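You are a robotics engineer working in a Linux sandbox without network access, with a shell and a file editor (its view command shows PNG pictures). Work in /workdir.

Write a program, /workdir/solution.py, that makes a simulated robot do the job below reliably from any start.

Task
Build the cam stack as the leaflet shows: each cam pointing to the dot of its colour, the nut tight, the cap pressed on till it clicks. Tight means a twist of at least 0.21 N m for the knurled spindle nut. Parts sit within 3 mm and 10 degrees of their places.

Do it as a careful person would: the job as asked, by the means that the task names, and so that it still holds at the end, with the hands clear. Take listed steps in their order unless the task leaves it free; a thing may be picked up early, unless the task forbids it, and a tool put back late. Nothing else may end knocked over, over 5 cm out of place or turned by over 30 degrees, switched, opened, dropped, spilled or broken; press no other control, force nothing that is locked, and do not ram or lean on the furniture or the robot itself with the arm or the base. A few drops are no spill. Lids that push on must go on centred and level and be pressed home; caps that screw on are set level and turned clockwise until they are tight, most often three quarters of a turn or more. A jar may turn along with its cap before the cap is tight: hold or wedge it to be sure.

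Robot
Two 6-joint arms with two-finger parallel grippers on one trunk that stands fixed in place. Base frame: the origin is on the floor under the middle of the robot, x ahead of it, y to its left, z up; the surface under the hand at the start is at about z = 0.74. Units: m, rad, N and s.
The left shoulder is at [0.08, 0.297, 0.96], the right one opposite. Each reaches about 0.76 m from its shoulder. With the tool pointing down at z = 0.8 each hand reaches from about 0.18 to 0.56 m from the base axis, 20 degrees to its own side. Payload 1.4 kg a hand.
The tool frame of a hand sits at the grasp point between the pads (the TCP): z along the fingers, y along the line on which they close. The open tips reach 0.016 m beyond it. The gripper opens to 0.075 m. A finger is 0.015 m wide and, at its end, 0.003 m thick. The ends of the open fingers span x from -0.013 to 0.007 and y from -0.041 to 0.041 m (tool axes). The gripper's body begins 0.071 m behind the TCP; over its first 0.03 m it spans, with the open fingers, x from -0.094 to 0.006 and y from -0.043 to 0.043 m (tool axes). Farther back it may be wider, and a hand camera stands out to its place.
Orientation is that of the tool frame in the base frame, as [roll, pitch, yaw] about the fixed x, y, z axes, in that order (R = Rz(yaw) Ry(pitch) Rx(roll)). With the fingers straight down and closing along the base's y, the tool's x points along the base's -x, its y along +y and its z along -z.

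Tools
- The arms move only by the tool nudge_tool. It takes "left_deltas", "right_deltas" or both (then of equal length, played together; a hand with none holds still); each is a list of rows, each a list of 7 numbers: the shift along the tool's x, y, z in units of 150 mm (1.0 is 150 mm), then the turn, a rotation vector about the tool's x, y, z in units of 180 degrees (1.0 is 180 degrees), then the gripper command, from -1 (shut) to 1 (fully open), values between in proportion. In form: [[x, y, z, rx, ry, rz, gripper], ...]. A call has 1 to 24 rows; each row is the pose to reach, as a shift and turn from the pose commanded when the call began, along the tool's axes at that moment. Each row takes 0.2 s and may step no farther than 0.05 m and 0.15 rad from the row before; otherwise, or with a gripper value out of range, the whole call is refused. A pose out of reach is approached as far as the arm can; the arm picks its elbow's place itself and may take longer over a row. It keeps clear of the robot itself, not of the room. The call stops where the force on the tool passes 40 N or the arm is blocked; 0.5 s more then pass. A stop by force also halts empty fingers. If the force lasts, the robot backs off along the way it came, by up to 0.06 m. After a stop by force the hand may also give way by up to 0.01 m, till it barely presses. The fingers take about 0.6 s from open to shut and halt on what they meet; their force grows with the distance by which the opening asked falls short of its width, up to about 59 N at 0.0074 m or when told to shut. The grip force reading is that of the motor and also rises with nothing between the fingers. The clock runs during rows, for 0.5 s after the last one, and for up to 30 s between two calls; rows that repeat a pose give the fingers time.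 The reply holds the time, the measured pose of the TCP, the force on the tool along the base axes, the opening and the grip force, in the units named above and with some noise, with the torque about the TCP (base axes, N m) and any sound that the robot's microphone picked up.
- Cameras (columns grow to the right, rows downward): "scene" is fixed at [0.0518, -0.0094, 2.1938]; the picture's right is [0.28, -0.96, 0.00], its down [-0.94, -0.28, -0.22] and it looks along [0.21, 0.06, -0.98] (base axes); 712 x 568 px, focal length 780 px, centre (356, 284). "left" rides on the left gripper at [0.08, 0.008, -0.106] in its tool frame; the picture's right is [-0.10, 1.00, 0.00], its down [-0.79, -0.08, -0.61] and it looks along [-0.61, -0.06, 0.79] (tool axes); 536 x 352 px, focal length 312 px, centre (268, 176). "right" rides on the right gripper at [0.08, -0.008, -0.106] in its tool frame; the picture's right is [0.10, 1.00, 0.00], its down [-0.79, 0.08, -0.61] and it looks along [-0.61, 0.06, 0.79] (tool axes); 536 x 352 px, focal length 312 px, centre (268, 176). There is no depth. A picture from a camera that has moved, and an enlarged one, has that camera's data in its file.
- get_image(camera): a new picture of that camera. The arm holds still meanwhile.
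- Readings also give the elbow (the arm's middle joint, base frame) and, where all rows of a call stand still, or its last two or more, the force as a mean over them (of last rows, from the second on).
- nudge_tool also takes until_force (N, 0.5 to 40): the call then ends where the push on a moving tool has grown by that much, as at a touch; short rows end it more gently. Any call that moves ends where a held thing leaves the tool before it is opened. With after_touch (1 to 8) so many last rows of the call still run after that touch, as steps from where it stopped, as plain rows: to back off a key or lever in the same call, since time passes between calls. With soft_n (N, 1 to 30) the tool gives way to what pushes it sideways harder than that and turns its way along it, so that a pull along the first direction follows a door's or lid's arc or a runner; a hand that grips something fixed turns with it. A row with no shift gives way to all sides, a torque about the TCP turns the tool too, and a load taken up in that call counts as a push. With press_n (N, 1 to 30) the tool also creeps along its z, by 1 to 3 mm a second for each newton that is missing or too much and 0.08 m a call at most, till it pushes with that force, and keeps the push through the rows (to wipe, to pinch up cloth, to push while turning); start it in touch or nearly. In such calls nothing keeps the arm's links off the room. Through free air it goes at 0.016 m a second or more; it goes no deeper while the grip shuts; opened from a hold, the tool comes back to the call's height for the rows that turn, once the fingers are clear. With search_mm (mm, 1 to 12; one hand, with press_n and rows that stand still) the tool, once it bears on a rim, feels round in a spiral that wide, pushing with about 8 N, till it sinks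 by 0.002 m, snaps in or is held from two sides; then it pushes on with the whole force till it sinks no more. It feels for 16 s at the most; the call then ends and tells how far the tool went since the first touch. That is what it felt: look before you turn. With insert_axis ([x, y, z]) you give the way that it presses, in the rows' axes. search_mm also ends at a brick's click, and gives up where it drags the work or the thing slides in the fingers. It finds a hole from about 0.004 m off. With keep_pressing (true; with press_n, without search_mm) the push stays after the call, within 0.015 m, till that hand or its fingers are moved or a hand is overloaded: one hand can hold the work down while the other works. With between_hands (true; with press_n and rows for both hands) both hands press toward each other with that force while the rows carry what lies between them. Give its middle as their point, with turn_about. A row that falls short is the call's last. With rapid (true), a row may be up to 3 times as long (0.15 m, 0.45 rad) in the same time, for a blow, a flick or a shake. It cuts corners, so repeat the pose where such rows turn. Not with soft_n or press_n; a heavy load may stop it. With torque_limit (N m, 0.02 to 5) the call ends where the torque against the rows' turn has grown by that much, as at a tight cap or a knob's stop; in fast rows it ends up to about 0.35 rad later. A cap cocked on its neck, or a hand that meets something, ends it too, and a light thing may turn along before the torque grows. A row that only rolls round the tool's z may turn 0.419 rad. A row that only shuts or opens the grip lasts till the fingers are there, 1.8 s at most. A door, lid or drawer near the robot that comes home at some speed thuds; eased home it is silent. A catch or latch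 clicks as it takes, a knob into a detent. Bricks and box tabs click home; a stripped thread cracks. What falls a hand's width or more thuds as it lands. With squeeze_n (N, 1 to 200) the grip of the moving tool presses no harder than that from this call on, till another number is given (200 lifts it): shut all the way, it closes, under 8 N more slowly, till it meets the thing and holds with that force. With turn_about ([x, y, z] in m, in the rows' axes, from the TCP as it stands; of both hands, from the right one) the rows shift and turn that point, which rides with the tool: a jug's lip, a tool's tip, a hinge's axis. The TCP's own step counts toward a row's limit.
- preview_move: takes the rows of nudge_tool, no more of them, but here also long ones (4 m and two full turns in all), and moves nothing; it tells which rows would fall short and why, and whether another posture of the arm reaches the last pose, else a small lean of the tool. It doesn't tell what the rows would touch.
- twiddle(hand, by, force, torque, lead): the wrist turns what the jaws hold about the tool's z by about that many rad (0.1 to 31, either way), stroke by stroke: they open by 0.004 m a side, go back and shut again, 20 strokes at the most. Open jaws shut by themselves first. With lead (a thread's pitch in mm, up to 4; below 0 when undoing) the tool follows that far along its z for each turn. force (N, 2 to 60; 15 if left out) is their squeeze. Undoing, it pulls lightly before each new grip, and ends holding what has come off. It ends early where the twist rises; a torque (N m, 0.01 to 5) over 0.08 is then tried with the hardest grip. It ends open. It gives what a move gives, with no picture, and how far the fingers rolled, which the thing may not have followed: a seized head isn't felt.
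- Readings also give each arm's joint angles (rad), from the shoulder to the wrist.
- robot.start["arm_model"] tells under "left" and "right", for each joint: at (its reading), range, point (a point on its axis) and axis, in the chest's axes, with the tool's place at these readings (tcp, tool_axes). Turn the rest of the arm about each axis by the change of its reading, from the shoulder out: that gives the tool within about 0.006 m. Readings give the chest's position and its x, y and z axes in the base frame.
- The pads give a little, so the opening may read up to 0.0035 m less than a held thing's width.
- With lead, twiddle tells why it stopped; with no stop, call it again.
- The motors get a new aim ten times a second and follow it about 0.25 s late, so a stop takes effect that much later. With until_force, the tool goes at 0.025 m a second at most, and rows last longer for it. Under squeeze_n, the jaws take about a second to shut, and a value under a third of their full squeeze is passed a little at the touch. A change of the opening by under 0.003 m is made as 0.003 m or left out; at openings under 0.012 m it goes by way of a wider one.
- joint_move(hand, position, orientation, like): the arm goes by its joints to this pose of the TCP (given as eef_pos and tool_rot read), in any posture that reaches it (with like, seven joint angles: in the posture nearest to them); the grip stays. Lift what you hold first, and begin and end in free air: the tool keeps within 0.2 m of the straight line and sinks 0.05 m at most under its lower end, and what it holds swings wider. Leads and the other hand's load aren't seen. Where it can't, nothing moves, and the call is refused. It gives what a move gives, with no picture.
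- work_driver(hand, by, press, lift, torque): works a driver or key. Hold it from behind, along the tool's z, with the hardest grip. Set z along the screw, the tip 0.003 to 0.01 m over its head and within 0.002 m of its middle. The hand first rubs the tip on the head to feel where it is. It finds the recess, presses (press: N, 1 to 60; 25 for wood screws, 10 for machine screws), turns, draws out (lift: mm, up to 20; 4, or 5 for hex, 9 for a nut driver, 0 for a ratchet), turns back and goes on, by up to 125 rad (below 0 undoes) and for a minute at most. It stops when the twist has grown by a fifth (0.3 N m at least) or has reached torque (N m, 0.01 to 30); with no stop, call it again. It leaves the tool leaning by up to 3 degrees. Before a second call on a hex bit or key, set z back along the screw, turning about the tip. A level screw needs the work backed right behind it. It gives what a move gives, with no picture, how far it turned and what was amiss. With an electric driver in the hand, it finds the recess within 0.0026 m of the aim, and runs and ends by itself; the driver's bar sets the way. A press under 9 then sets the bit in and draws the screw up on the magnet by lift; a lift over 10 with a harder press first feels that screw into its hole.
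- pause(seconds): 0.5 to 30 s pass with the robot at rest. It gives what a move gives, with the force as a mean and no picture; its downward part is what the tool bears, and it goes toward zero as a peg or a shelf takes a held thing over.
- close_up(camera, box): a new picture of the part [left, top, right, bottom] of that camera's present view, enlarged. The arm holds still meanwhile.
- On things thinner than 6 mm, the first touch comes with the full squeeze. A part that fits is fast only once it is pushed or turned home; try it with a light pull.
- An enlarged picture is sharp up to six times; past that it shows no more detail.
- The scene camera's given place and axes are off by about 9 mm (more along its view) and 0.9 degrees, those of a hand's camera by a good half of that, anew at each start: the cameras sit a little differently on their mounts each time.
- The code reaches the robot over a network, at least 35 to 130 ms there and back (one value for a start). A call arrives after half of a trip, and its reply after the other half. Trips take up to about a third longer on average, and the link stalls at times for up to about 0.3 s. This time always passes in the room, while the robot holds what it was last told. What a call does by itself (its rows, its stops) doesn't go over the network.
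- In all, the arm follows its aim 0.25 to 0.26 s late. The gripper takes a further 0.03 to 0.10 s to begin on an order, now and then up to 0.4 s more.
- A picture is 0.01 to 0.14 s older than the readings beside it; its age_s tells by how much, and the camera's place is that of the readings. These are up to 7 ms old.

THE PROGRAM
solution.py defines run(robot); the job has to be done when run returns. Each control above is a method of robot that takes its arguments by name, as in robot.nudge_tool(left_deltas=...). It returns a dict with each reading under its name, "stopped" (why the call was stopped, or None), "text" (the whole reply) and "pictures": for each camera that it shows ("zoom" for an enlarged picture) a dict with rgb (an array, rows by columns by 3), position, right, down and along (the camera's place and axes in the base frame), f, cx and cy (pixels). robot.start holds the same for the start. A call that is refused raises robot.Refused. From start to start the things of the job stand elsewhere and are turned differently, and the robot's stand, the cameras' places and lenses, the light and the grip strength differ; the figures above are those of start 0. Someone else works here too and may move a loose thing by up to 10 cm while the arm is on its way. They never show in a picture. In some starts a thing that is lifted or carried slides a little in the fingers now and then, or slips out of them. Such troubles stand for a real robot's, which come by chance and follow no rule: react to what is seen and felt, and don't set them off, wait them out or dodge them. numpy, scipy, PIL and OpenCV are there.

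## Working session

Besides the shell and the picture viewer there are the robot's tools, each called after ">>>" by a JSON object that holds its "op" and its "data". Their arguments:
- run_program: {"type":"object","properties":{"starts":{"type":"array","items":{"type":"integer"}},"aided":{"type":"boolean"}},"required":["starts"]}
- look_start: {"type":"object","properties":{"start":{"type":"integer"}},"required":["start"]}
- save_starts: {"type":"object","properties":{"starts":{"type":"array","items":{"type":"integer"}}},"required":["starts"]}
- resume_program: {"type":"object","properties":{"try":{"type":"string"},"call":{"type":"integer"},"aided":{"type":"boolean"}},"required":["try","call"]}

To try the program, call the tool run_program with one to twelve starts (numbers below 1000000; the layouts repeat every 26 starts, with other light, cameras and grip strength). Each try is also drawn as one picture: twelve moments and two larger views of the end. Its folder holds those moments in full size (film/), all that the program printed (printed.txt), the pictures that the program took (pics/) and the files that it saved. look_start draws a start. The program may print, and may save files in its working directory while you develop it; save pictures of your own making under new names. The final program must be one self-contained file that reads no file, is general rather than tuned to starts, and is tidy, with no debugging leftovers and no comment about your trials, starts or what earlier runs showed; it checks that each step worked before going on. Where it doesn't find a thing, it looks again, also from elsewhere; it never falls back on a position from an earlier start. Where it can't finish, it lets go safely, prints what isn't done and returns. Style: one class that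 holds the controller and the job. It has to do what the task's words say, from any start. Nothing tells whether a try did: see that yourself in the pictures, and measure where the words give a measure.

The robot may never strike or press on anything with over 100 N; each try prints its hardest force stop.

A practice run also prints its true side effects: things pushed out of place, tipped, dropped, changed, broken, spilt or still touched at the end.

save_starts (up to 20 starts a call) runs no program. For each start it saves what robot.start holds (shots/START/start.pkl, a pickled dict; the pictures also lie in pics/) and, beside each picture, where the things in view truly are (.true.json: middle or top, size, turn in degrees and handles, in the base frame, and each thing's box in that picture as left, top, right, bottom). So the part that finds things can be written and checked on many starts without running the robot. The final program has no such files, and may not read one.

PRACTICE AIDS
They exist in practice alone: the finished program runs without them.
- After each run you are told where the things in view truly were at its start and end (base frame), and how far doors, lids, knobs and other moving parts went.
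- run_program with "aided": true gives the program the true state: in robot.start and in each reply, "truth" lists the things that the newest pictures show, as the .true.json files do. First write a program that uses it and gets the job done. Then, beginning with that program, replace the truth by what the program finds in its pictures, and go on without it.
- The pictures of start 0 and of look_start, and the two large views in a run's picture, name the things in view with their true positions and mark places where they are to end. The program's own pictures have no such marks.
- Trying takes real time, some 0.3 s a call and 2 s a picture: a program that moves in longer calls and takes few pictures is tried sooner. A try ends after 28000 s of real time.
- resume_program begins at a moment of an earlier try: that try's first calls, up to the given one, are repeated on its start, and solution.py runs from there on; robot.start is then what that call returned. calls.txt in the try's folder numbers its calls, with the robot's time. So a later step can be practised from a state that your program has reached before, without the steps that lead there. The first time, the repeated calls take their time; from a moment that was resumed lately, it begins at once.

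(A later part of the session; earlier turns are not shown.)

View /tmp/a.png

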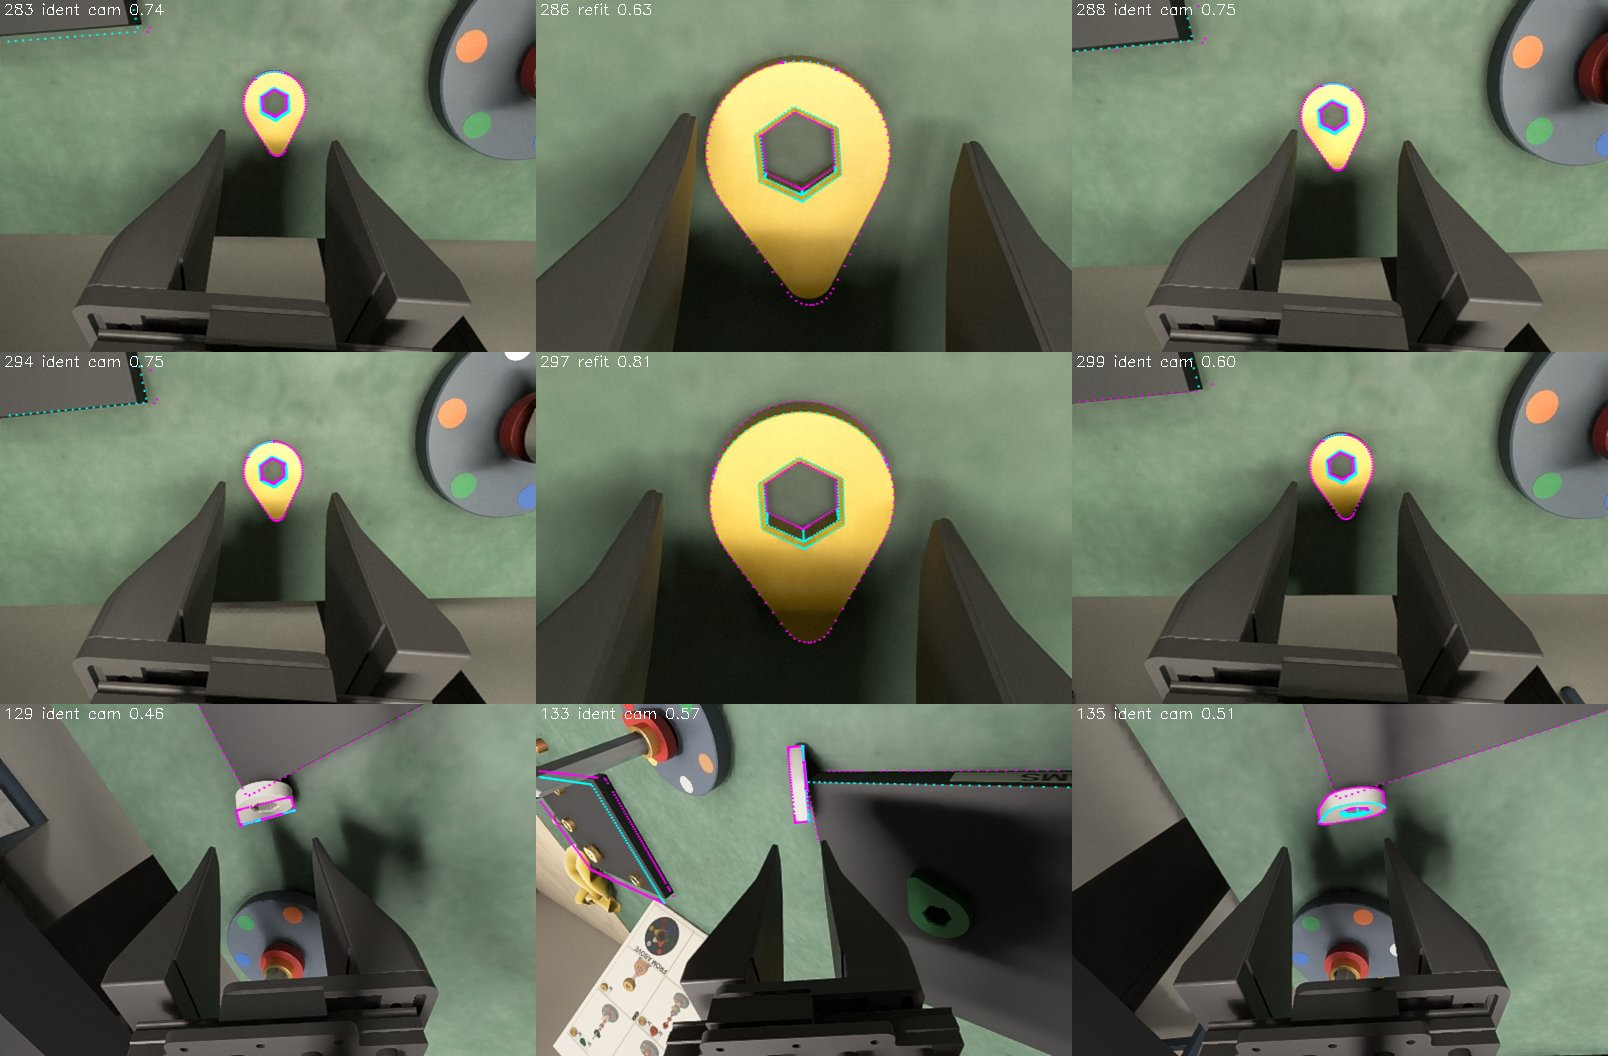

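```bash
cd /workdir/dev; sed -n 1,330p g.py
```

```text
    # ------------------------------------------------------- keeping clear of things

    @staticmethod
    def hand_balls(opening):
        """Balls (x, y, z, radius) that fill the hand, in tool axes."""
        balls = []
        for z, back, thick in FIN:
            radius = thick / 2
            count = int((7 - back - thick) / max(thick, 3)) + 2
            balls += [[x, side * (opening / MM / 2 + radius), z, radius]
                      for x in np.linspace(back + radius, 7 - radius, count) for side in (1, -1)]
        balls += [[x, y, -82, 22] for x in (-76, -55, -34, -13) for y in (-26, 0, 26)]
        balls += [[-44, 0, z, 40] for z in (-125, -160, -195)] + [[80, 0, -106, 20], [45, 0, -115, 15]]
        return np.array(balls) * MM

    def obstacles(self, arm, spare=(), parked=True):
        """Boxes (pose, three half sizes) and cylinders (pose, radius and half height) that the arm has to avoid."""
        if self.bare is None:
            return [(frame([0.55, 0, TABLE]), (0.2, 1, PIN_TOP + 0.01)), (frame([0, 0, TABLE]), (1, 1, 0.05))] + BODY
        things = [(frame([0, 0, TABLE - 1]), (2, 2, 1))] + [(board, BOARD + [0.0025, 0.0025, 0]) for board in self.boards] + BODY
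        other = self.arms[arm is self.arms[0]]
        things.append(((self.rest(other) if parked else self.tool(other)) @ frame([-0.02, 0, -0.1]), (0.11, 0.12)))
        bodies = [(part.kind, part.pose) for part in self.parts if not any(part is other for other in spare)]
        if 'stand' not in spare:
            things += [(self.stand, size) for size in ((STAND_RADIUS, DECK), (0.008, HEX_TOP), (0.005, PIN_TOP))]
            bodies += [(kind, self.stand @ seat) for kind, seat in self.stacked]
        for kind, pose in bodies:
            things.append((pose, (kind.radius, kind.half)))
            if kind.keyed:
                things.append((pose @ frame([0.02, 0, 0]), (0.011, kind.half)))
        return things

    @staticmethod
    def distances(points, things):
        """How far each point lies outside the nearest of the things."""
        nearest = np.full(points.shape[:-1], np.inf)
        for pose, size in things:
            local = np.abs(apply(inverse(pose), points))
            if len(size) == 2:
                local = np.stack([np.hypot(local[..., 0], local[..., 1]), local[..., 2]], axis=-1)
            beyond = local - size
            nearest = np.minimum(nearest, np.linalg.norm(np.maximum(beyond, 0), axis=-1) + np.minimum(beyond.max(axis=-1), 0))
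        return nearest

    def clearance(self, arm, path, things, opening=None, loaded=True):
        """The room around the hand, its load, the wrist with its motor and the forearm at each of the joint positions."""
        balls = self.hand_balls(arm.opening if opening is None else opening)
        if loaded and arm.held is not None:
            shape = arm.held.kind.shape
            balls = np.vstack([balls, np.c_[apply(arm.held.grasp, shape.points[::23]), np.zeros(len(shape.points[::23]))]])
        points = []
        for joints in path:
            pose, axes, links = self.chain(arm, joints + self.bias(arm))
            motor = links[4] + 0.06 * arm.sign * axes[4]
            points.append(np.vstack([apply(pose, balls[:, :3]), np.linspace(links[2], links[3], 5), links[4], motor]))
        return (self.distances(np.array(points), things) - np.r_[balls[:, 3], [0.055] * 6, 0.045]).min(axis=1)

    def travel(self, arm, goal):
        """Goes to the joint position through free air, by way of raised positions where the direct way is too close."""
        things = self.obstacles(arm, parked=False)
        ends = self.clearance(arm, [arm.joints, goal], things)
        routes = [np.array([arm.joints, arm.joints + first, goal + last, goal]) for first in LIFTS for last in LIFTS]
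        routes = [route for route in routes if min(self.room(arm, joints) for joints in route[1:3]) > -0.01]
        best, most = None, -np.inf
        for route in sorted(routes, key=lambda route: np.linalg.norm(np.diff(route, axis=0) * LEVERS, axis=1).sum()):
            path = np.vstack([np.linspace(a, b, int(np.linalg.norm((b - a) * LEVERS) / 0.015) + 2)[1:]
                              for a, b in zip(route, route[1:])])
            away = np.linalg.norm((path[:, None] - route[[0, -1]]) * LEVERS, axis=2)
            wanted = np.minimum((ends - 0.003 + 0.15 * away).min(axis=1), 0.035)
            spare = (self.clearance(arm, path, things) - wanted).min()
            if spare > most:
                best, most = path, spare
            if spare >= 0:
                break
        if most < -0.012:
            raise Trouble('the %s arm has no free way' % arm.name)
        if not self.follow(arm, best):
            raise Trouble('the %s arm was stopped on its way' % arm.name)

    @staticmethod
    def rest(arm):
        return frame(REST * [1, arm.sign, 1], DOWN)

    def park(self, arm):
        rest = self.solve(arm, self.rest(arm))
        if np.abs(rest - arm.joints).max() > 0.15:
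            self.travel(arm, rest)

    def take_turn(self, arm):
        """Clears the way for this arm and makes it the working one."""
        self.park(self.arms[arm is self.arms[0]])
        self.hand = arm

    # ---------------------------------------------------------------- looking about

    def face(self, arm, point, distance, swing=0.0):
        """Moves the camera to where it shows the point above the fingers. Tells whether there is such a place."""
        lens = self.lens(arm)
        ahead = lens[:3, 3] + np.outer(distance * np.array([1, 1.15, 1.3, 1.5]), lens[:3, :3] @ unit(np.array([0, -0.28, 1])))
        azimuth = heading(point - SHOULDER * [1, arm.sign, 1]) + swing
        options = []
        for k, turn, tilt in itertools.product(range(4), np.arange(-40, 41, 20) * DEG, np.arange(-16, 50, 8) * DEG):
            rotation = aimed(azimuth + turn, tilt)
            joints = self.solve(arm, frame(point - rotation @ ahead[k], rotation), 0.1)
            if joints is not None:
                options.append((0.2 * k + abs(turn) + abs(tilt) + self.strain(arm, joints), joints))
        things = self.obstacles(arm)
        for _, joints in sorted(options, key=lambda option: option[0]):
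            if self.clearance(arm, [joints], things)[0] > 0.03:
                self.travel(arm, joints)
                return True
        return False

    def scan(self, arm):
        """Pictures of all of the table that the arm can reach, from other sides at each survey."""
        self.take_turn(arm)
        arm.opening, views = OPEN if arm.held is None else arm.opening, []
        for reach, bearing in SCAN:
            point = SHOULDER * [1, arm.sign, 0] + TABLE * UP + rot_z(arm.sign * bearing * DEG) @ [reach, 0, 0]
            if self.face(arm, point, 0.34, (0, 40, -40)[self.surveys % 3] * DEG):
                views.append(self.look(arm))
        return views

    def see_stand(self, arm):
        """Measures the stand from where the hand is, searching the whole view if it has been moved."""
        return self.track_stand(self.look_at_stand(arm, self.stand)) or self.sight_stand(arm)

    def study_stand(self, arm, views):
        """Finds the stand in the views and looks at it from three sides, which shows the arm's errors."""
        sightings = [found for found in map(self.spot_stand, views) if found is not None]
        if not sightings:
            return False
        place, seen = max(sightings, key=lambda found: found.score * found.seen).pose[:3, 3], 0
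        for swing in (0, 60 * DEG, -60 * DEG):
            measure = self.see_stand if seen or self.surveys else self.sight_stand
            if self.face(arm, place + 0.03 * UP, 0.3, swing) and measure(arm):
                place, seen = self.stand[:3, 3], seen + 1
        return seen >= 2

    def survey(self):
        """Finds the stand, the boards and all loose parts."""
        views, found = [], False
        for arm in self.arms:
            own = self.scan(arm)
            if self.bare is None:
                self.calibrate_camera(arm, own)
            views += own
            found |= self.study_stand(arm, views)
        if not found:
            raise Trouble('the stand is not to be seen')
        views = [self.refresh(view) for view in views]
        self.map_table(views)
        self.list_parts(views)
        self.surveys += 1

    # ------------------------------------------------------------------ planning

    def seat(self):
        """The kind of the next part and where it belongs on the stand."""
        name = ORDER[len(self.stacked)]
        kind = self.kinds['cam' if name in DOTS else name]
        height = kind.half + (PIN_TOP - CAP_DEPTH if name == 'cap' else STEP + sum(2 * below.half for below, _ in self.stacked))
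        return kind, frame(height * UP, rot_z(60 * DEG * DOTS.index(name) if kind.keyed else 0))

    @staticmethod
    def face_up(kind, grasp):
        """The grasp, with a part that has two like faces taken to show its upper one to the hand."""
        return grasp @ frame(rotation=rot_x(np.pi)) if kind.flips and grasp[2, 2] > 0 else grasp

    @staticmethod
    def pinched(grasp):
        """Whether the fingers close on a part's faces and not across its diameter."""
        return abs(grasp[1, 2]) > 0.7

    def contact(self, kind, turn):
        """The line on a part that the pads should cover with the tool turned so against it, and the part's width there."""
        if self.pinched(turn.T):
            return np.outer(np.linspace(0.009, 0.002, 10) - kind.radius, turn[:, 2]), 2 * kind.half
        return np.outer(np.linspace(*kind.band, 10), UP), 2 * kind.radius

    @staticmethod
    def cover(line):
        """The share of a line, given in tool axes, that lies well within the pads."""
        x, z = line[..., 0], line[..., 2]
        inside = np.minimum(np.minimum(FINGER[5, 2] - z, 0.6 * (FINGER[4, 0] - x)), 0.7 * (x - z + 0.0205))
        return np.clip(inside / 0.002, 0, 1).mean(axis=-1)

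    @staticmethod
    def slant(grasp):
        """How far the fingers point outward from straight down while the part that they hold is level."""
        return np.arctan2(-grasp[0, 2], -grasp[2, 2])

    def strain(self, arm, joints):
        """A cost that grows toward the ends of the joints' ranges and with the stretch of the arm."""
        if joints is None:
            return np.inf
        rooms = np.minimum(joints - arm.limits[:, 0], arm.limits[:, 1] - joints)
        return np.sum(0.03 / rooms) + 0.06 * (self.stretch(joints) ** 2 - 1)

    def over_stand(self, grasp, yaw, height):
        """The tool's pose that holds a part on the spindle's axis."""
        return self.stand @ frame(height * UP, rot_z(yaw)) @ inverse(grasp)

    def lowest(self, grasp):
        """How far down the spindle the next part can be guided before the pin meets the gripper's body."""
        return max(self.seat()[1][2, 3], PIN_TOP - (grasp[2, 3] + 0.056) / max(-grasp[2, 2], 0.7))

    def plan_place(self, arm, grasp, margin=0.09):
        """The cost of bringing the next part onto the spindle in this grasp, and the best yaw for it."""
        kind, seat = self.seat()
        grasp = self.face_up(kind, grasp)
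        slant, best = self.slant(grasp), (np.inf, None)
        if not -20 * DEG < slant < 42 * DEG or abs(grasp[1, 2]) > 0.35:
            return best
        ahead = heading(self.stand[:3, 3] - SHOULDER * [1, arm.sign, 1]) - self.errors[-1] - heading(grasp[1, :3]) + np.pi / 2
        for yaw in [heading(seat[:3, 0])] if kind.keyed else ahead + np.array([0, -35, 35]) * DEG:
            heights = (PIN_TOP + kind.half + HOVER, self.lowest(grasp))
            cost = max(self.strain(arm, self.solve(arm, self.over_stand(grasp, yaw, height), margin)) for height in heights)
            best = min(best, (cost + (slant / (35 * DEG)) ** 2, yaw), key=lambda option: option[0])
        return best

    def resting(self, kind, pose):
        """The pose that a part let go on the table falls into, and the cost of that fall and of the regrasps it leaves."""
        axis = pose[:3, 2]
        rests = [(UP, 0, 55), (-UP, 0, 55)] if kind.flips else [(UP, 0, 35), (unit(axis * [1, 1, 0] + 1e-9), 1, 22), (-UP, 2, 35)]
        options = [(REGRASP * more + 2 * (angle_between(axis, way) / (limit * DEG)) ** 4, way) for way, more, limit in rests]
        cost, way = min(options, key=lambda option: option[0])
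        rest = frame(pose[:3, 3], turn_onto(axis, way) @ pose[:3, :3])
        return raised(rest, TABLE - apply(rest, kind.shape.points[::7])[:, 2].min()), cost

    def detour(self, kind, grasp):
        """What it costs to set a part down from this grasp and pick it up again."""
        if self.pinched(grasp):
            return REGRASP + 0.7
        slant = self.slant(grasp)
        rests = [(0, 0, 55), (180, 0, 55)] if kind.flips else [(0, 0, 35), (90, 1, 22), (-90, 1, 22), (180, 2, 35)]
        return REGRASP + min(REGRASP * more + 2 * (max(abs(wrap(slant - (turn + 8) * DEG)) / DEG - 36, 0) / limit) ** 2
                             for turn, more, limit in rests)

    @staticmethod
    def backed(pose, distance):
        """The tool drawn back and up from the pose, in the plane of its fingers."""
        return frame(pose[:3, 3] + distance * unit(UP - pose[2, 1] * pose[:3, 1] - pose[:3, 2]), pose[:3, :3])

    def snug(self, arm, part, turn, leeway):
        """The best place for the tool, turned so against the part, where the pads cover its side and the hand is clear.

        The leeway is how much of the usual margin round the hand may be given up.
        """
        band, span = self.contact(part.kind, turn)
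        opening = span + GAPE
        cover = self.cover(SEATS[:, None] + (band - band.mean(axis=0)) @ turn)
        places = apply(part.pose, band.mean(axis=0) - SEATS @ turn.T)
        rotation, balls = part.pose[:3, :3] @ turn, self.hand_balls(opening)
        things = self.obstacles(arm, [part])
        near = [thing for thing in things if self.distances(places[0], [thing]) < 0.15]
        room = (self.distances(places[:, None] + balls[:, :3] @ rotation.T, near) - balls[:, 3]).min(axis=1) + leeway
        costs = 2 * (1 - cover) + np.linalg.norm(SEATS - PAD, axis=1) / 0.02 + 0.3 * (0.0015 / np.maximum(room, 1e-5)) ** 2
        k = np.argmin(np.where(cover > 0.45, costs, np.inf))
        pose = frame(places[k], rotation)
        path = self.solve_all(arm, [self.backed(pose, distance) for distance in np.linspace(0, APPROACH, 5)])
        if room[k] < 0.0005 or path is None or self.clearance(arm, path, things, opening, False).min() < -leeway:
            return None
        sight = part.pose[:3, 3] + np.outer([0.012, 0.024, 0.036], unit(apply(pose, arm.mount[:3, 3]) - part.pose[:3, 3]))
        screened = np.clip(1 - self.distances(sight, [(board, BOARD) for board in self.boards]).min() / 0.012, 0, 1)
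        cost = costs[k] + 0.8 * screened
        return Record(arm=arm, pose=pose, span=span, opening=opening, hover=path[-1], cost=cost, leeway=leeway, slide=None)

    def change(self, arm, rotation, present):
        """What it costs to leave the posture of the present arm, if there is one."""
        if present is None:
            return 0
        return min(np.linalg.norm(spin_of(rotation @ self.tool(arm)[:3, :3].T)), 0.6) if arm is present else 1

    def plan_pick(self, part, present=None, leeway=0.0):
        """The best way to grip the part; it favours the posture that the present arm is in."""
        kind, options, worths = part.kind, [], {}
        ways = [(tilt, 0) for tilt in range(-176, 181, 4)] + [(90, 90), (90, -90)] * kind.flips
        for azimuth, (tilt, twist) in itertools.product(range(0, 360, 10), ways):
            askew = abs(np.sin(azimuth * DEG)) * (kind.keyed and not twist)
            if askew > 0.51:
                continue
            turn = aimed(azimuth * DEG, tilt * DEG) @ rot_z(twist * DEG)
            hold = frame(self.contact(kind, turn)[0].mean(axis=0) - turn @ PAD, turn)
            pose = part.pose @ hold
            if pose[2, 2] > -0.55 or pose[2, 0] > 0.68 or abs(pose[2, 1]) > 0.6:
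                continue
            for arm in self.arms:
                joints = self.solve(arm, pose, 0.07)
                if joints is not None:
                    key = arm.name, tilt, azimuth * kind.keyed
                    if key not in worths:
                        worths[key] = min(self.plan_place(arm, inverse(hold))[0], self.detour(kind, inverse(hold)))
                    cost = worths[key] + self.strain(arm, joints) + 3 * pose[2, 1] ** 2 + 0.5 * askew ** 2
                    options.append((cost + self.change(arm, pose[:3, :3], present), arm, turn))
        best = None
        for cost, arm, turn in sorted(options, key=lambda option: option[0]):
            if best is not None and cost + 0.3 > best.cost:
                break
            plan = self.snug(arm, part, turn, leeway)
            if plan is not None and (best is None or cost + plan.cost < best.cost):
                best, plan.cost = plan, cost + plan.cost
        return best

    def free_spots(self, arm, spare=()):
        """The table's cells, and how far each lies from the nearest thing or from what is not bare table."""
        under = np.linalg.norm(GRID - self.stand[:2, 3], axis=2) < STAND_RADIUS + 0.012
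        self.bare |= under
        bare = cv2.morphologyEx(self.bare.astype(np.uint8), cv2.MORPH_CLOSE, np.ones((13, 13)))
        cells = np.dstack([GRID, np.full(GRID.shape[:2], TABLE + 0.006)])
        return cv2.distanceTransform(bare, cv2.DIST_L2, 5) * CELL, self.distances(cells, self.obstacles(arm, spare)[1:])

    def plan_nudge(self, part, present):
        """A way to slide a part that cannot be gripped into the open, with the shut fingertips in its hole or on its top."""
        centre, options = part.pose[:3, 3], []
        mouth = centre[2] + part.kind.half / max(abs(part.pose[2, 2]), 0.1)
        top = min(apply(part.pose, part.kind.shape.points)[:, 2].max(), mouth)
        near = np.abs(np.linalg.norm(GRID - centre[:2], axis=2) - NUDGE) < CELL
        for arm in self.arms:
            handy = np.abs(np.linalg.norm(GRID - SHOULDER[:2] * [1, arm.sign], axis=2) - 0.35)
            slide = np.r_[GRID[near][(np.minimum(*self.free_spots(arm, [part])) - 0.2 * handy)[near].argmax()] - centre[:2], 0]
            things = self.obstacles(arm, [part])
            for azimuth, tilt in itertools.product(np.arange(0, 360, 20) * DEG, np.arange(0, 46, 15) * DEG):
                rotation = aimed(azimuth, tilt)
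                pose = frame([*centre[:2], top - 0.005] - rotation @ TIP, rotation)
                end = frame(pose[:3, 3] + slide, rotation)
                path = self.solve_all(arm, (self.backed(pose, APPROACH), pose, end, self.backed(end, APPROACH)), 0.07)
                if path is not None:
                    room = min(self.clearance(arm, path, things[1:], 0).min(), self.clearance(arm, path[:1], things, 0.03)[0])
```

```bash
cd /workdir/dev; sed -n 330,411p g.py; sed -n 1,202p m1.py
```

```text
                    room = min(self.clearance(arm, path, things[1:], 0).min(), self.clearance(arm, path[:1], things, 0.03)[0])
                    cost = self.strain(arm, path[1]) + 2 * tilt + 0.003 / max(room, 1e-4) + self.change(arm, rotation, present)
                    if room > 0.001:
                        options.append(Record(arm=arm, pose=pose, opening=0.03, hover=path[0], cost=cost, slide=slide))
        return min(options, key=lambda plan: plan.cost, default=None)

    def plan_stage(self, arm):
        """Where and how to set the held part down so that it can be picked up better: the tool's pose and the part's."""
        kind, grasp = arm.held.kind, arm.held.grasp
        shoulder = SHOULDER[:2] * [1, arm.sign]
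        room = np.maximum(np.minimum(*self.free_spots(arm)), 1e-3)
        costs = ((np.linalg.norm(GRID - shoulder, axis=2) - 0.3) / 0.1) ** 2 + (0.06 / room) ** 4
        costs += 0.5 * np.linalg.norm(GRID - self.stand[:2, 3], axis=2)
        options, things = [], self.obstacles(arm)
        balls = self.hand_balls(arm.held.span + GAPE)
        leans = [(0, 45), (0, -45)] if self.pinched(grasp) else [(tilt, 0) for tilt in range(-42, 55, 3)]
        for _ in range(3):
            spot, rent = GRID.reshape(-1, 2)[costs.argmin()], costs.min()
            costs[np.linalg.norm(GRID - spot, axis=2) < 0.08] = np.inf
            for swing, (tilt, roll) in itertools.product(np.arange(-90, 91, 30) * DEG, np.radians(leans)):
                rotation = aimed(heading(spot - shoulder) + swing, tilt, roll)
                bottom = (apply(grasp, kind.shape.points[::7]) @ rotation[2]).min()
                drop = max(bottom - (balls[:, :3] @ rotation[2] - balls[:, 3]).min(), 0)
                pose = frame([*(spot - rotation[:2] @ grasp[:3, 3]), TABLE + 0.0015 + drop - bottom], rotation)
                path = self.solve_all(arm, [raised(pose, height) for height in (0, APPROACH / 2, APPROACH)], 0.07)
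                if path is not None:
                    rest, cost = self.resting(kind, pose @ grasp)
                    tip = angle_between(rest[:3, 2], (pose @ grasp)[:3, 2])
                    cost += 0.3 * rent + (drop / 0.004) ** 2 + self.strain(arm, path[0]) + tip
                    options.append((cost, pose, rest, path))
        best, tried = None, 0
        for cost, pose, rest, path in sorted(options, key=lambda option: option[0]):
            if tried == 6 or best is not None and cost + 2.5 > best[0]:
                break
            if self.clearance(arm, path, things, arm.held.span + GAPE, False).min() > 0.001:
                again, tried = self.plan_pick(Record(kind=kind, pose=rest)), tried + 1
                if again is not None and (best is None or cost + again.cost < best[0]):
                    best = cost + again.cost, pose, rest
        if best is None:
            raise Trouble('there is no place to set the %s down' % kind.name)
        return best[1:]

    def plan_drag(self):
        """Where the stand should be for both hands to reach over it, as near as a straight slide can bring it."""
        here = self.stand[:2, 3]
        edge, room = self.free_spots(self.arms[0], ['stand'])
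        reach = [np.maximum(np.linalg.norm(GRID - SHOULDER[:2] * [1, arm.sign], axis=2) - 0.425, 0) for arm in self.arms]
        costs = (reach[0] / 0.03) ** 2 + (reach[1] / 0.045) ** 2 + np.linalg.norm(GRID - here, axis=2)
        costs += (np.maximum(0.36 - GRID[..., 0], 0) / 0.02) ** 2
        costs += (0.02 / np.maximum(room - STAND_RADIUS, 0.005)) ** 2 + np.where(edge > STAND_RADIUS + 0.006, 0, 100)
        start = np.rint((here - GRID[0, 0]) / CELL).astype(int)
        for cell in np.transpose(np.unravel_index(np.argsort(costs, axis=None), costs.shape)):
            if costs[tuple(cell)] > costs[tuple(start)] - 0.6 or np.linalg.norm(cell - start) * CELL < 0.02:
                return None
            way = tuple(np.rint(np.linspace(start, cell, 30)).astype(int).T)
            if room[way].min() >= min(STAND_RADIUS + 0.012, room[tuple(start)] - 0.002):
                return GRID[tuple(cell)]

    def plan_tow(self, goal, only=None):
        """The arm, and its poses at both ends, that hold the spindle lowest down while it slides to the goal."""
        options, way = [], np.r_[goal - self.stand[:2, 3], 0]
        way += TOW_LAG * unit(way)
        arms = [only] if only else self.arms
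        for arm, swing, tilt in itertools.product(arms, np.arange(0, 360, 30) * DEG, np.arange(35, 66, 5) * DEG):
            rotation, things = aimed(self.errors[-1] + swing, tilt), self.obstacles(arm)
            for height in np.arange(0.04, 0.11, 0.005):
                start = frame(self.stand[:3, 3] + height * UP - rotation @ [-0.004, 0, 0.002], rotation)
                end = frame(start[:3, 3] + way, rotation)
                entry = frame(start[:3, 3] - 0.05 * unit(rotation[:, 2] * [1, 1, 0]), rotation)
                path = self.solve_all(arm, (start, entry, end, end @ inverse(start) @ entry), 0.08)
                if path is None:
                    break
                towing = [*np.linspace(path[0], path[2], 6), path[3]]
                if (self.clearance(arm, path[:2], things, 0.045).min() > 0.004
                        and self.clearance(arm, towing, self.obstacles(arm, ['stand']), 0.045).min() > 0.012):
                    askew = np.abs(np.cross(rotation[:, 2], unit(way))[2])
                    cost = height / 0.02 + askew + max(self.strain(arm, joints) for joints in path)
                    options.append((cost, arm, entry, start, end))
                    break
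        if not options:
            raise Trouble('the stand is out of reach')
        return min(options, key=lambda option: option[0])[1:]

    # -------------------------------------------------------------- kinematics

    def make_arm(self, name, sign, first):
        start = self.robot.start
        limits = np.delete(start['arm_model'][name]['range'], 2, axis=0)
        limits[2, 0] = STRAIGHT_ELBOW
        arm = Record(name=name, sign=sign, limits=limits, slot=first + np.arange(18), opening=OPEN, held=None, push=0, lean=0,
                     camera=self.make_view(start['pictures'][name], None), cast=np.zeros(2),
                     mount=inverse(self.read_tool(start, name)) @ self.read_camera(start['pictures'][name]))
        self.read(arm, start)
        arm.aim = arm.joints.copy()
        return arm

    @staticmethod
    def read_tool(reply, name):
        return frame(reply[name + '_eef_pos'], Rotation.from_euler('xyz', reply[name + '_tool_rot']).as_matrix())

    @staticmethod
    def read_camera(picture):
        left, _, right = np.linalg.svd(np.c_[picture['right'], picture['down'], picture['along']])
        return frame(picture['position'], left @ right)

    def read(self, arm, reply):
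        arm.joints = np.delete(reply[arm.name + '_joint angles'], 2)
        arm.width = reply[arm.name + '_gripper_width']
        self.sharpen(arm, self.read_tool(reply, arm.name))

    def sharpen(self, arm, tool):
        """Brings the joint readings into line with a finer reading of the tool's pose."""
        weights = np.array([5, 5, 5, 1, 1, 1])
        pose, axes, points = self.chain(arm, arm.joints)
        rates = self.rates(axes, points, pose[:3, 3]) * weights[:, None]
        arm.joints = arm.joints + np.linalg.solve(rates.T @ rates + 0.003 * np.eye(6), rates.T @ (gap(tool, pose) * weights))

    @staticmethod
    def chain(arm, joints):
        """The tool's pose at these joint angles, with the direction of each joint's axis and a point on it."""
        side = arm.sign
        turret = rot_z(-side * joints[0])
        upper = turret @ rot_y(joints[1])
        fore = upper @ rot_y(joints[2] - np.pi / 2)
        wrist = fore @ rot_y(joints[3] - np.pi / 2)
        palm = wrist @ rot_x(side * (joints[4] - np.pi / 2))
        tool = palm @ rot_z(side * joints[5]) @ DOWN
        links = [SHOULDER * [1, side, 1], turret @ TURRET, upper @ UPPER_ARM, fore @ FOREARM, wrist @ WRIST, np.zeros(3)]
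        points = np.cumsum(links, axis=0)
        axes = np.array([-side * UP, turret[:, 1], turret[:, 1], turret[:, 1], side * wrist[:, 0], side * palm[:, 2]])
        return frame(points[-1] + tool @ HAND, tool), axes, points

    @staticmethod
    def rates(axes, points, place):
        """How a frame at the place shifts and turns for a turn about each axis."""
        return np.r_[np.cross(axes, place - points).T, axes.T]

    def bias(self, arm):
        return self.errors[arm.slot[:6]] + self.errors[arm.slot[6:12]]

    def tool(self, arm, joints=None):
        """The tool's true pose, as far as the arm's errors are known."""
        return self.chain(arm, (arm.joints if joints is None else joints) + self.bias(arm))[0]

    def lens(self, arm):
        """The camera's true pose in the tool frame."""
        return moved(arm.mount, self.errors[arm.slot[12:]])

    def solve(self, arm, pose, margin=0.04):
        """The joint readings that put the tool at the pose, or None if that is out of reach."""
        side = arm.sign
        centre = pose[:3, 3] - pose[:3, :3] @ HAND - SHOULDER * [1, side, 1]
        azimuth = heading(centre)
        turn = rot_z(-azimuth) @ pose[:3, :3] @ DOWN
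        pitch = np.arctan2(turn[0, 2], turn[2, 2])
        ahead, _, above = rot_z(-azimuth) @ centre - rot_y(pitch) @ WRIST - TURRET
        upper, fore = UPPER_ARM[2], np.linalg.norm(FOREARM)
        fold = (ahead ** 2 + above ** 2 - upper ** 2 - fore ** 2) / (2 * upper * fore)
        if abs(fold) > 1:
            return None
        fold = np.arccos(fold)
        shoulder = np.arctan2(ahead, above) - np.arctan2(fore * np.sin(fold), upper + fore * np.cos(fold))
        elbow = fold + np.arctan2(FOREARM[2], FOREARM[0])
        joints = np.array([-side * azimuth, shoulder, elbow, pitch + np.pi - shoulder - elbow,
                           np.pi / 2 - side * np.arcsin(np.clip(turn[1, 2], -1, 1)), side * np.arctan2(turn[1, 0], turn[1, 1])])
        joints -= self.bias(arm)
        return joints if self.room(arm, joints) > margin else None

    def solve_all(self, arm, poses, margin=0.04):
        """The joint readings for each of the poses, or None if one of them is out of reach."""
        path = [self.solve(arm, pose, margin) for pose in poses]
        return None if any(joints is None for joints in path) else path

    @staticmethod
    def stretch(joints):
        """Grows from 1 as the elbow straightens; there the hand strays from its readings, the more so the faster it goes."""
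        return 1 / np.sin(np.clip(joints[2] - np.arctan2(FOREARM[2], FOREARM[0]), 0.1, np.pi / 2))

    @staticmethod
    def room(arm, joints):
        return min((joints - arm.limits[:, 0]).min(), (arm.limits[:, 1] - joints).min())

    # ------------------------------------------------------------------ motion

    def send(self, mover, rows):
        """Plays rows on one arm and notes the readings and sounds that come back."""
        self.reply = self.robot.nudge_tool(**{mover.name + '_deltas': rows})
        for arm in self.arms:
            self.read(arm, self.reply)
        self.sounds += ''.join(line for line in self.reply['text'].splitlines() if line.startswith('heard'))

    def drive(self, arm, aims):
        """Sends joint aims to the motors, one to a row. Tells whether they all ran."""
        steps, last = [], arm.aim
        for aim in aims:
            step = gap(self.chain(arm, aim)[0], self.chain(arm, last)[0])
            count = int(max(np.linalg.norm(step[:3]) / 0.045, np.linalg.norm(step[3:]) / 0.135)) + 1
            steps.extend(np.linspace(last, aim, count + 1)[1:])
            last = aim
        for batch in np.array_split(steps, (len(steps) + 21) // 22):
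            back = inverse(self.chain(arm, arm.aim)[0])
            shifts = [back @ self.chain(arm, aim)[0] for aim in batch]
            grip = 2 * arm.opening / OPEN - 1
            self.send(arm, [np.r_[shift[:3, 3] / 0.15, spin_of(shift[:3, :3]) / np.pi, grip].tolist() for shift in shifts])
            if self.reply['stopped'] or 'out of reach' in self.reply['text'] and np.abs(arm.joints - batch[-1]).max() > 0.05:
                arm.aim, arm.push = arm.joints.copy(), 0
                return False
            arm.aim = batch[-1]
        return True

    def follow(self, arm, path, pace=0.035, free=True):
        """Goes through the joint positions; each aim leads its joint by what friction holds that joint back."""
        path = np.vstack([arm.joints, path])
        poses = [self.chain(arm, joints)[0] for joints in path]
        steps = np.array([gap(b, a) for a, b in zip(poses, poses[1:])])
        effort = np.maximum(np.linalg.norm(steps[:, :3], axis=1), np.linalg.norm(steps[:, 3:], axis=1) * 0.27) / pace
        along = np.r_[0, np.cumsum(np.maximum(effort, np.abs(np.diff(self.stretch(path.T))) / 0.12) + 1e-9)]
        count = int(along[-1] + 2.5)
        speed = np.minimum(np.minimum(np.arange(count) + 1, count - np.arange(count)) * 0.4 - 0.1, 1)
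        lag = arm.aim - arm.joints - self.flex(arm, arm.joints, arm.push)
        held, aims, way, lead = path[0].copy(), [], np.zeros(6), np.zeros(6)
        for mark in np.cumsum(speed) / speed.sum() * along[-1]:
            joints = np.array([np.interp(mark, along, column) for column in path.T])
            moving = np.abs(joints - held) > np.where((joints - held) * way > 0, 0, 0.4 * LEAST_STEP)
            turning = moving & ((joints - held) * way <= 0)
            taut = free & (way == 0) & (np.abs(lag * np.sign(joints - held) / DEAD_BAND - 1.3) < 0.6)
            way[moving], held[moving] = np.sign(joints - held)[moving], joints[moving]
            lead[turning] = np.where(taut, lag, way * DEAD_BAND)[turning]
            aims.append(held + lead + self.flex(arm, held, arm.push))
        done = self.drive(arm, aims + aims[-1:])
        self.loosen(arm, np.abs(path[-1] - path[0]).max())
        if done and free and not arm.push:
            arm.aim = arm.aim + 0.4 * np.abs(way) * np.clip(arm.joints + way * DEAD_BAND - arm.aim, -0.03, 0.03)
        return done

    def flex(self, arm, joints, force):
        """How far the soft joints give while the pads push straight down with the force."""
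        pose, axes, points = self.chain(arm, joints + self.bias(arm))
        return -force * self.rates(axes, points, apply(pose, PAD))[2] / STIFFNESS

    def press(self, arm, force):
        """Eases the downward push of the hand to this force, and keeps it there."""
        change = self.flex(arm, arm.joints, force - arm.push)
        count, arm.push = int(abs(force - arm.push) / 4) + 2, force
        return self.drive(arm, arm.aim + np.outer(np.linspace(0, 1, count + 1)[1:], change))

    def line(self, arm, target):
        """Joint positions along the straight way to the target, or None if it leaves the arm's reach."""
        start = self.tool(arm)
        step = gap(target, start)
        count = int(max(np.linalg.norm(step[:3]) / 0.01, np.linalg.norm(step[3:]) / 0.05)) + 1
        return self.solve_all(arm, [moved(start, step * share) for share in np.linspace(0, 1, count + 1)[1:]], 0.0)

    def glide(self, arm, target, pace=0.02, free=True):
        path = self.line(arm, target)
        if path is None:
            raise Trouble('a straight move leaves the reach of the %s arm' % arm.name)
        return self.follow(arm, path, pace, free)

    def trim(self, arm, target, point, allowed, tries=4):
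        """Brings a point on the tool within the allowed errors, moving only those joints that do it most exactly."""
        for _ in range(tries):
            pose, axes, points = self.chain(arm, arm.joints + self.bias(arm))
            error = gap(target @ frame(point), pose @ frame(point)) / allowed
            if np.abs(error).max() < 1:
                return True
            rates = self.rates(axes, points, apply(pose, point)) / allowed[:, None]
            best, least = None, error @ error
            for chosen in itertools.product((0, 1), repeat=6):
                part = rates * chosen
                step = np.linalg.solve(part.T @ part + np.eye(6), part.T @ error)
                step = np.sign(step) * np.maximum(np.abs(step), LEAST_STEP) * chosen
                slack = 1 - np.clip(np.sign(step) * (arm.aim - arm.joints) / DEAD_BAND, -1, 1)
                cost = np.sum((error - rates @ step) ** 2) + np.sum((part * SCATTER * (0.7 + 0.4 * slack)) ** 2)
                if cost < least and self.room(arm, arm.joints + step) > 0.025:
                    best, least = step, cost
            if best is None or not best.any():
                break
            self.follow(arm, [arm.joints + best], 0.01)
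        return False

    def set_grip(self, arm, opening):
        arm.opening = min(opening, OPEN)
        self.drive(arm, [arm.aim] * 3)
```

```bash
cd /workdir/dev; sed -n 1,49p job.py; sed -n 262,571p job.py
```

```text
    # ------------------------------------------------------------ handling parts

    def draw_back(self, arm, targets):
        """Leaves a tight place along the first of these straight ways that is within reach."""
        for target in targets:
            if self.line(arm, target) is not None:
                return self.glide(arm, target)
        return False

    def rise(self, arm, height):
        tool = self.tool(arm)
        home = unit((SHOULDER * [1, arm.sign, 1] - tool[:3, 3]) * [1, 1, 0])
        ways = [height * (UP + share * home) for share in (0, 0.15, 0.5, 1)]
        return self.draw_back(arm, [frame(tool[:3, 3] + way, tool[:3, :3]) for way in ways])

    def check_stand(self, arm, swing=0.0):
        """Takes a look at the whole stand, and searches the table if it has gone."""
        self.take_turn(arm)
        seen = self.face(arm, self.stand[:3, 3] + 0.03 * UP, 0.27, swing) and self.see_stand(arm)
        if not (seen or self.study_stand(arm, self.scan(arm))):
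            raise Trouble('the stand is not to be seen')

    def bring_stand(self):
        """Slides the stand to where both hands can reach down over its spindle."""
        for _ in range(5):
            goal = self.plan_drag()
            if goal is None:
                break
            arm = self.plan_tow(goal)[0]
            self.check_stand(arm)
            goal = self.plan_drag()
            if goal is not None:
                self.tow(arm, *self.plan_tow(goal, arm)[1:])
                self.check_stand(arm)
        self.berth = self.stand[:2, 3]

    def tow(self, arm, entry, start, end):
        """Grips the spindle from the side and slides the stand along, unless it has been moved meanwhile."""
        stand = self.stand
        arm.opening = 0.045
        self.travel(arm, self.solve(arm, entry))
        if not self.track_stand(self.look(arm)) or np.linalg.norm(gap(self.stand, stand)[:2]) > 0.01:
            return
        self.glide(arm, self.stand @ inverse(stand) @ start)
        self.set_grip(arm, 0)
        if arm.width > 0.008:
            before = self.tool(arm)
            self.glide(arm, end, 0.008)
    # ------------------------------------------------------------------ stacking

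    def line_up(self, arm, azimuth, height, allowed, offset):
        """Brings the held part onto the spindle's axis at the height, by sight. Returns the tool's pose for that."""
        kind, seat = self.seat()
        for _ in range(4):
            held = self.tool(arm) @ arm.held.grasp
            spindle = apply(self.stand, [[0, 0, PIN_TOP], [0, 0, min(seat[2, 3], 0.08)]])
            view = self.look(arm, np.r_[apply(held, kind.shape.points[::9]), spindle], 18)
            if not (self.measure_held(arm, view) and self.track_stand(view)):
                raise Trouble('the %s or the spindle is not where it should be' % arm.held.name)
            grasp = arm.held.grasp
            yaw = heading(seat[:3, 0]) if kind.keyed else azimuth - heading(grasp[1, :3])
            target = self.over_stand(grasp, yaw + offset[2], height)
            target[:2, 3] += target[:2, :2] @ offset[:2]
            error = gap(target @ grasp, self.tool(arm) @ grasp)
            if np.abs(error / allowed).max() > 3:
                self.glide(arm, target, 0.01)
            self.trim(arm, target, grasp[:3, 3], allowed, 8)
            if np.linalg.norm(error[:3]) < 0.015 and np.linalg.norm(error[3:]) < 0.08:
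                break
        return target

    def height_on_stand(self, arm):
        return (self.tool(arm) @ arm.held.grasp)[2, 3] - TABLE

    def slide_to(self, arm, pose, height):
        """Moves the held part along the spindle to the height, keeping the pose otherwise. Returns the height reached."""
        self.glide(arm, raised(pose, TABLE + height - (pose @ arm.held.grasp)[2, 3]), 0.006, free=False)
        return self.height_on_stand(arm)

    def slip_over(self, arm, azimuth, ledge, allowed):
        """Eases the held part past a ledge of the spindle, lining it up anew each time that it catches."""
        level = ledge + arm.held.kind.half
        for offset in RETRIES:
            pose = self.line_up(arm, azimuth, level + 0.0035, allowed, offset)
            if self.slide_to(arm, pose, level - 0.009) < level - 0.0042:
                return pose
            self.slide_to(arm, pose, level + 0.006)
        raise Trouble('the %s does not go onto the spindle' % arm.held.name)

    def place(self, arm, yaw):
        """Guides the held part over the pin and down the spindle as far as the hand can go."""
        kind = arm.held.kind
        azimuth = yaw + heading(arm.held.grasp[1, :3])
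        self.travel(arm, self.solve(arm, self.over_stand(arm.held.grasp, yaw, PIN_TOP + kind.half + HOVER)))
        fine = np.array([0.0007, 0.0007, 0.0018, 0.02, 0.02, 0.015 if kind.keyed else 0.1])
        if kind.name in ('cam', 'ring'):
            self.slide_to(arm, self.slip_over(arm, azimuth, PIN_TOP, 2 * fine), HEX_TOP + kind.half + 0.005)
        pose = self.slip_over(arm, azimuth, HEX_TOP if kind.name in ('cam', 'ring') else PIN_TOP, fine)
        self.slide_to(arm, pose, THREAD_TOP + kind.half if kind.name == 'nut' else self.lowest(arm.held.grasp))

    def sight_height(self, arm, heights):
        """Looks for the next part on the spindle near each of the heights. Returns its pose on the stand, or None."""
        kind, seat = self.seat()
        poses = [self.stand @ raised(seat, height - seat[2, 3]) for height in heights]
        view = self.look(arm, np.vstack([apply(pose, kind.shape.points[::9]) for pose in poses]), 22)
        belief = certainty(0.0007, 0.0007, 0.003, 0.03, 0.03, 0.1)
        found = max((self.fit([view], kind.shape, pose, (6, 4, 3, 2, 1.5), [(self.assembly, self.stand)], (pose, belief))
                     for pose in poses), key=lambda found: found.score)
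        return inverse(self.stand) @ found.pose if found.score > 0.36 else None

    def find_on_spindle(self, arm):
        """Where the next part is on the stand, be it in its place or higher up, or None."""
        kind, seat = self.seat()
        ledge = LEDGES[kind.name] + kind.half
        ladder = np.r_[np.arange(seat[2, 3], ledge, 0.005), ledge]
        for swing in (0, 45 * DEG, -45 * DEG):
            self.check_stand(arm, swing)
            for heights in [ladder] if kind.name in ('nut', 'cap') else [ladder[:1], ladder]:
                pose = self.sight_height(arm, heights)
                if pose is not None:
                    return pose
        return None

    def in_place(self, pose):
        kind, seat = self.seat()
        error = np.abs(gap(seat, pose))
        return error[:3].max() < 0.003 and (error[5] < 10 * DEG or not kind.keyed)

    def add_to_assembly(self):
        kind, seat = self.seat()
        self.stacked.append((kind, seat))
        self.unchecked, self.fumbles = False, 0
        whole, part, turn = self.assembly, kind.shape, int(round(heading(seat[:3, 0]) / DEG))
        outer = np.linalg.norm(part.points[:, :2], axis=1) > 0.9 * kind.radius
        added = dict(points=apply(seat, part.points), length=part.length, trust=part.trust, creased=part.creased,
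                     **{name: getattr(part, name) @ seat[:3, :3].T for name in ('tangents', 'left', 'right')})
        for name, values in added.items():
            setattr(whole, name, np.concatenate([getattr(whole, name), values[outer]]))
        for low, high, _, rim in part.slabs:
            whole.slabs.append((low + seat[2, 3], high + seat[2, 3], np.full(360, -1), np.roll(rim, turn)))

    def take_off(self, arm, pose):
        """Lifts a part that has not gone home off the spindle."""
        part = Record(kind=self.seat()[0], pose=self.stand @ pose, tint=None)
        plan = self.plan_pick(part, arm)
        if plan is None:
            raise Trouble('the %s cannot be taken off the spindle' % ORDER[len(self.stacked)])
        self.take_turn(plan.arm)
        plan.arm.opening = plan.opening
        self.travel(plan.arm, plan.hover)
        self.pick(part, plan)

    # ------------------------------------------------------------ the nut and the cap

    def upright(self, arm, height, swing=0.0, lean=None):
        """The tool over the spindle with its fingertips at the height, swung round from the way its arm points."""
        rotation = aimed(heading(self.stand[:3, 3] - SHOULDER * [1, arm.sign, 1]) + swing, arm.lean if lean is None else lean)
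        return frame(self.stand[:3, 3] + height * UP - rotation @ TIP, rotation)

    def straddle(self, height, radius):
        """Brings a hand down round the spindle, open and as upright as its reach allows. Returns its arm."""
        def cost(arm, lean, height, swings):
            poses = [self.upright(arm, height, swing, lean) for swing in swings]
            return (lean / 0.3) ** 2 + max(self.strain(arm, self.solve(arm, pose)) for pose in poses)

        leans = np.arange(0, 31, 3) * DEG
        arm, lean = min(itertools.product(self.arms, leans[:8]), key=lambda option: cost(*option, height, (-SWING, 0, SWING)))
        above = min(leans[leans >= lean], key=lambda lean: cost(arm, lean, PIN_TOP + 0.025, [0]))
        if np.isinf(cost(arm, above, PIN_TOP + 0.025, [0]) + cost(arm, lean, height, (-SWING, 0, SWING))):
            raise Trouble('the stand is out of reach')
        self.take_turn(arm)
        arm.opening, arm.lean = 2 * radius + GAPE + 0.002, lean
        self.travel(arm, self.solve(arm, self.upright(arm, PIN_TOP + 0.025, 0, above)))
        if not self.track_stand(self.look_at_stand(arm, self.stand)):
            raise Trouble('the stand has been moved')
        self.glide(arm, self.upright(arm, height), 0.012)
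        return arm

    def swivel(self, arm, height, swing, free=False):
        """Swings the upright hand round the spindle. Returns the twist that it then bears, clockwise."""
        start = spin_of(self.tool(arm)[:3, :3] @ self.upright(arm, height)[:3, :3].T)[2]
        swings = np.linspace(start, swing, int(abs(swing - start) / 0.07) + 2)[1:]
        path = self.solve_all(arm, [self.upright(arm, height, swing) for swing in swings], 0.0)
        if path is None or not self.follow(arm, path, 0.036, free):
            raise Trouble('the hand cannot turn the nut')
        return self.reply[arm.name + '_moment'][2]

    def take_nut(self, arm, height, swing, look):
        """Grips the nut afresh, at this swing of the hand. Returns the height of its middle."""
        kind = self.kinds['nut']
        if arm.opening < 2 * kind.radius:
            self.set_grip(arm, 2 * kind.radius + GAPE + 0.002)
        self.swivel(arm, height, swing, True)
        self.jostle(0.03)
        if look:
            if not self.see_stand(arm):
                raise Trouble('the stand is not where it should be')
            pose = self.sight_height(arm, [height])
            height = height if pose is None else pose[2, 3]
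        self.trim(arm, self.upright(arm, height, swing), PAD, np.array([0.002, 0.002, 0.0013, 0.03, 0.03, 0.2]), 3)
        self.set_grip(arm, 0)
        if abs(arm.width + 0.001 - 2 * kind.radius) > 0.002:
            raise Trouble('the fingers missed the nut')
        return height

    def run_down(self, arm, height):
        """Turns the nut on, stroke by stroke, until it meets the stack. Returns the height of its middle."""
        home = self.seat()[1][2, 3]
        for stroke in range(30):
            height = self.take_nut(arm, height, SWING, stroke % 4 == 0)
            for swing in np.linspace(SWING, -SWING, 2 if height > home + 1.6 * PITCH else 7)[1:]:
                twist = self.swivel(arm, height, swing)
                if twist > np.median(self.idle) + 0.08 and height < home + 2.5 * PITCH:
                    return height
                self.idle.append(twist)
            height = max(height - PITCH * SWING / np.pi, home - 0.001)
        raise Trouble('the nut does not run down')

    def tighten(self, arm, height):
        """Turns the nut in small steps while pressing the stand onto the table. Returns the twist that it reached."""
        self.take_nut(arm, height, 30 * DEG, False)
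        self.press(arm, HOLD_DOWN)
        twists = []
        for swing in np.arange(26, -40, -4) * DEG:
            twists.append(self.swivel(arm, height, swing) - np.median(self.idle))
            if twists[-1] > TWIST:
                break
            if sum(twist > 0.6 * TWIST for twist in twists) in (5, 8):
                self.press(arm, arm.push + 3)
        self.press(arm, 0)
        return max(twists)

    def screw_nut(self, height):
        """Screws the nut down from this height and tightens it."""
        arm = self.straddle(height, self.kinds['nut'].radius)
        twist = self.tighten(arm, self.run_down(arm, height))
        self.withdraw(arm)
        self.jostle(0.1)
        self.check_stand(arm)
        return twist > 0.85 * TWIST

    def withdraw(self, arm):
        """Lets go of what is on the spindle and rises clear of the pin."""
        self.let_go(arm)
        self.jostle(0.015)
        self.rise(arm, TABLE + PIN_TOP + 0.045 - self.tool(arm)[2, 3])
        arm.opening = OPEN

    def press_cap(self, arm):
        """Pushes the held cap down harder and harder until it clicks."""
        self.sounds = ''
        for force in range(6, 34, 4):
            self.press(arm, force)
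            if 'snap' in self.sounds and force > 12:
                break
        self.press(arm, 0)
        self.clicked = 'snap' in self.sounds

    # ------------------------------------------------------------------- the job

    def deliver(self, arm):
        """Puts the held part on the spindle, or sets it down for a better grip."""
        cost, yaw = self.plan_place(arm, arm.held.grasp, 0.06)
        if cost > REGRASP:
            return self.stage(arm)
        self.unchecked = True
        self.place(arm, yaw)
        if arm.held.name == 'cap':
            self.press_cap(arm)
        self.withdraw(arm)

    def check_step(self, arm):
        """Looks where the part has come to rest, and finishes the step or takes the part off again."""
        kind = self.seat()[0]
        if self.clicked:
            return self.add_to_assembly()
        pose = self.find_on_spindle(arm)
        if pose is None:
            self.unchecked = False
            self.look_around(arm, self.stand[:3, 3])
            raise Trouble('the %s is not on the spindle' % kind.name)
        if kind.name == 'nut' and pose[2, 3] < THREAD_TOP + kind.half + 0.004:
            if not self.screw_nut(pose[2, 3]):
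                raise Trouble('the nut is not tight')
        elif not self.in_place(pose):
            self.take_off(arm, pose)
            raise Trouble('the %s did not go home' % kind.name)
        self.add_to_assembly()

    def advance(self):
        """Takes the job one move further."""
        if self.hand.held is not None:
            self.deliver(self.hand)
        elif self.unchecked:
            self.check_step(self.hand)
        else:
            if np.linalg.norm(self.stand[:2, 3] - self.berth) > 0.02:
                self.bring_stand()
            self.fetch()

    def look_around(self, arm, place):
        """Lists the parts that lie near the place."""
        arm.opening = OPEN
        for swing in (-35 * DEG, 35 * DEG):
            if self.face(arm, place, 0.32, swing):
                self.list_parts([self.look(arm)])

    def get_clear(self, arm):
        """After a setback: eases off, keeps hold of what is still in the fingers, and rises into free air."""
        self.press(arm, 0)
        if arm.held is not None and arm.width < arm.held.span / 2:
            arm.held, self.lost = None, self.tool(arm)[:3, 3] * [1, 1, 0] + TABLE * UP
        if arm.held is None and arm.opening < arm.width + 0.004:
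            self.set_grip(arm, arm.width + GAPE)
        place = self.tool(arm)[:3, 3]
        above = PIN_TOP + 0.045 if np.linalg.norm((place - self.stand[:3, 3])[:2]) < 0.04 else 0.08
        if place[2] < TABLE + above:
            self.rise(arm, TABLE + above - place[2])

    def recover(self):
        """Takes stock after a setback: where the stand is, and where a part that slipped out has fallen."""
        self.get_clear(self.hand)
        if self.bare is None:
            return self.survey()
        self.check_stand(self.hand)
        if self.hand.held is not None:
            self.measure_held(self.hand)
        if self.lost is not None:
            self.look_around(self.hand, self.lost)
            self.lost = None

    def finish(self):
        """Sets down whatever is still held and takes both hands away."""
        self.get_clear(self.hand)
        if self.hand.held is not None:
            self.stage(self.hand)
        for arm in self.arms:
            arm.opening = OPEN
            self.park(arm)

    def attempt(self, action):
        """Runs the action and tells whether it went through."""
        try:
            action()
        except Exception as trouble:
            print('Setback: %s.' % trouble)
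            return False
        return True

    def run(self):
        sound, setbacks, moves = self.attempt(self.survey), 0, {}
        while len(self.stacked) < len(ORDER) and setbacks < SETBACKS and moves.setdefault(len(self.stacked), 0) < MOVES:
            moves[len(self.stacked)] += 1
            setbacks += not sound
            sound = self.attempt(self.advance if sound else self.recover)
        self.attempt(self.finish)
        left = ORDER[len(self.stacked):]
        print('Not done: %s.' % ', '.join(left) if left else 'The cam stack is built.')
```

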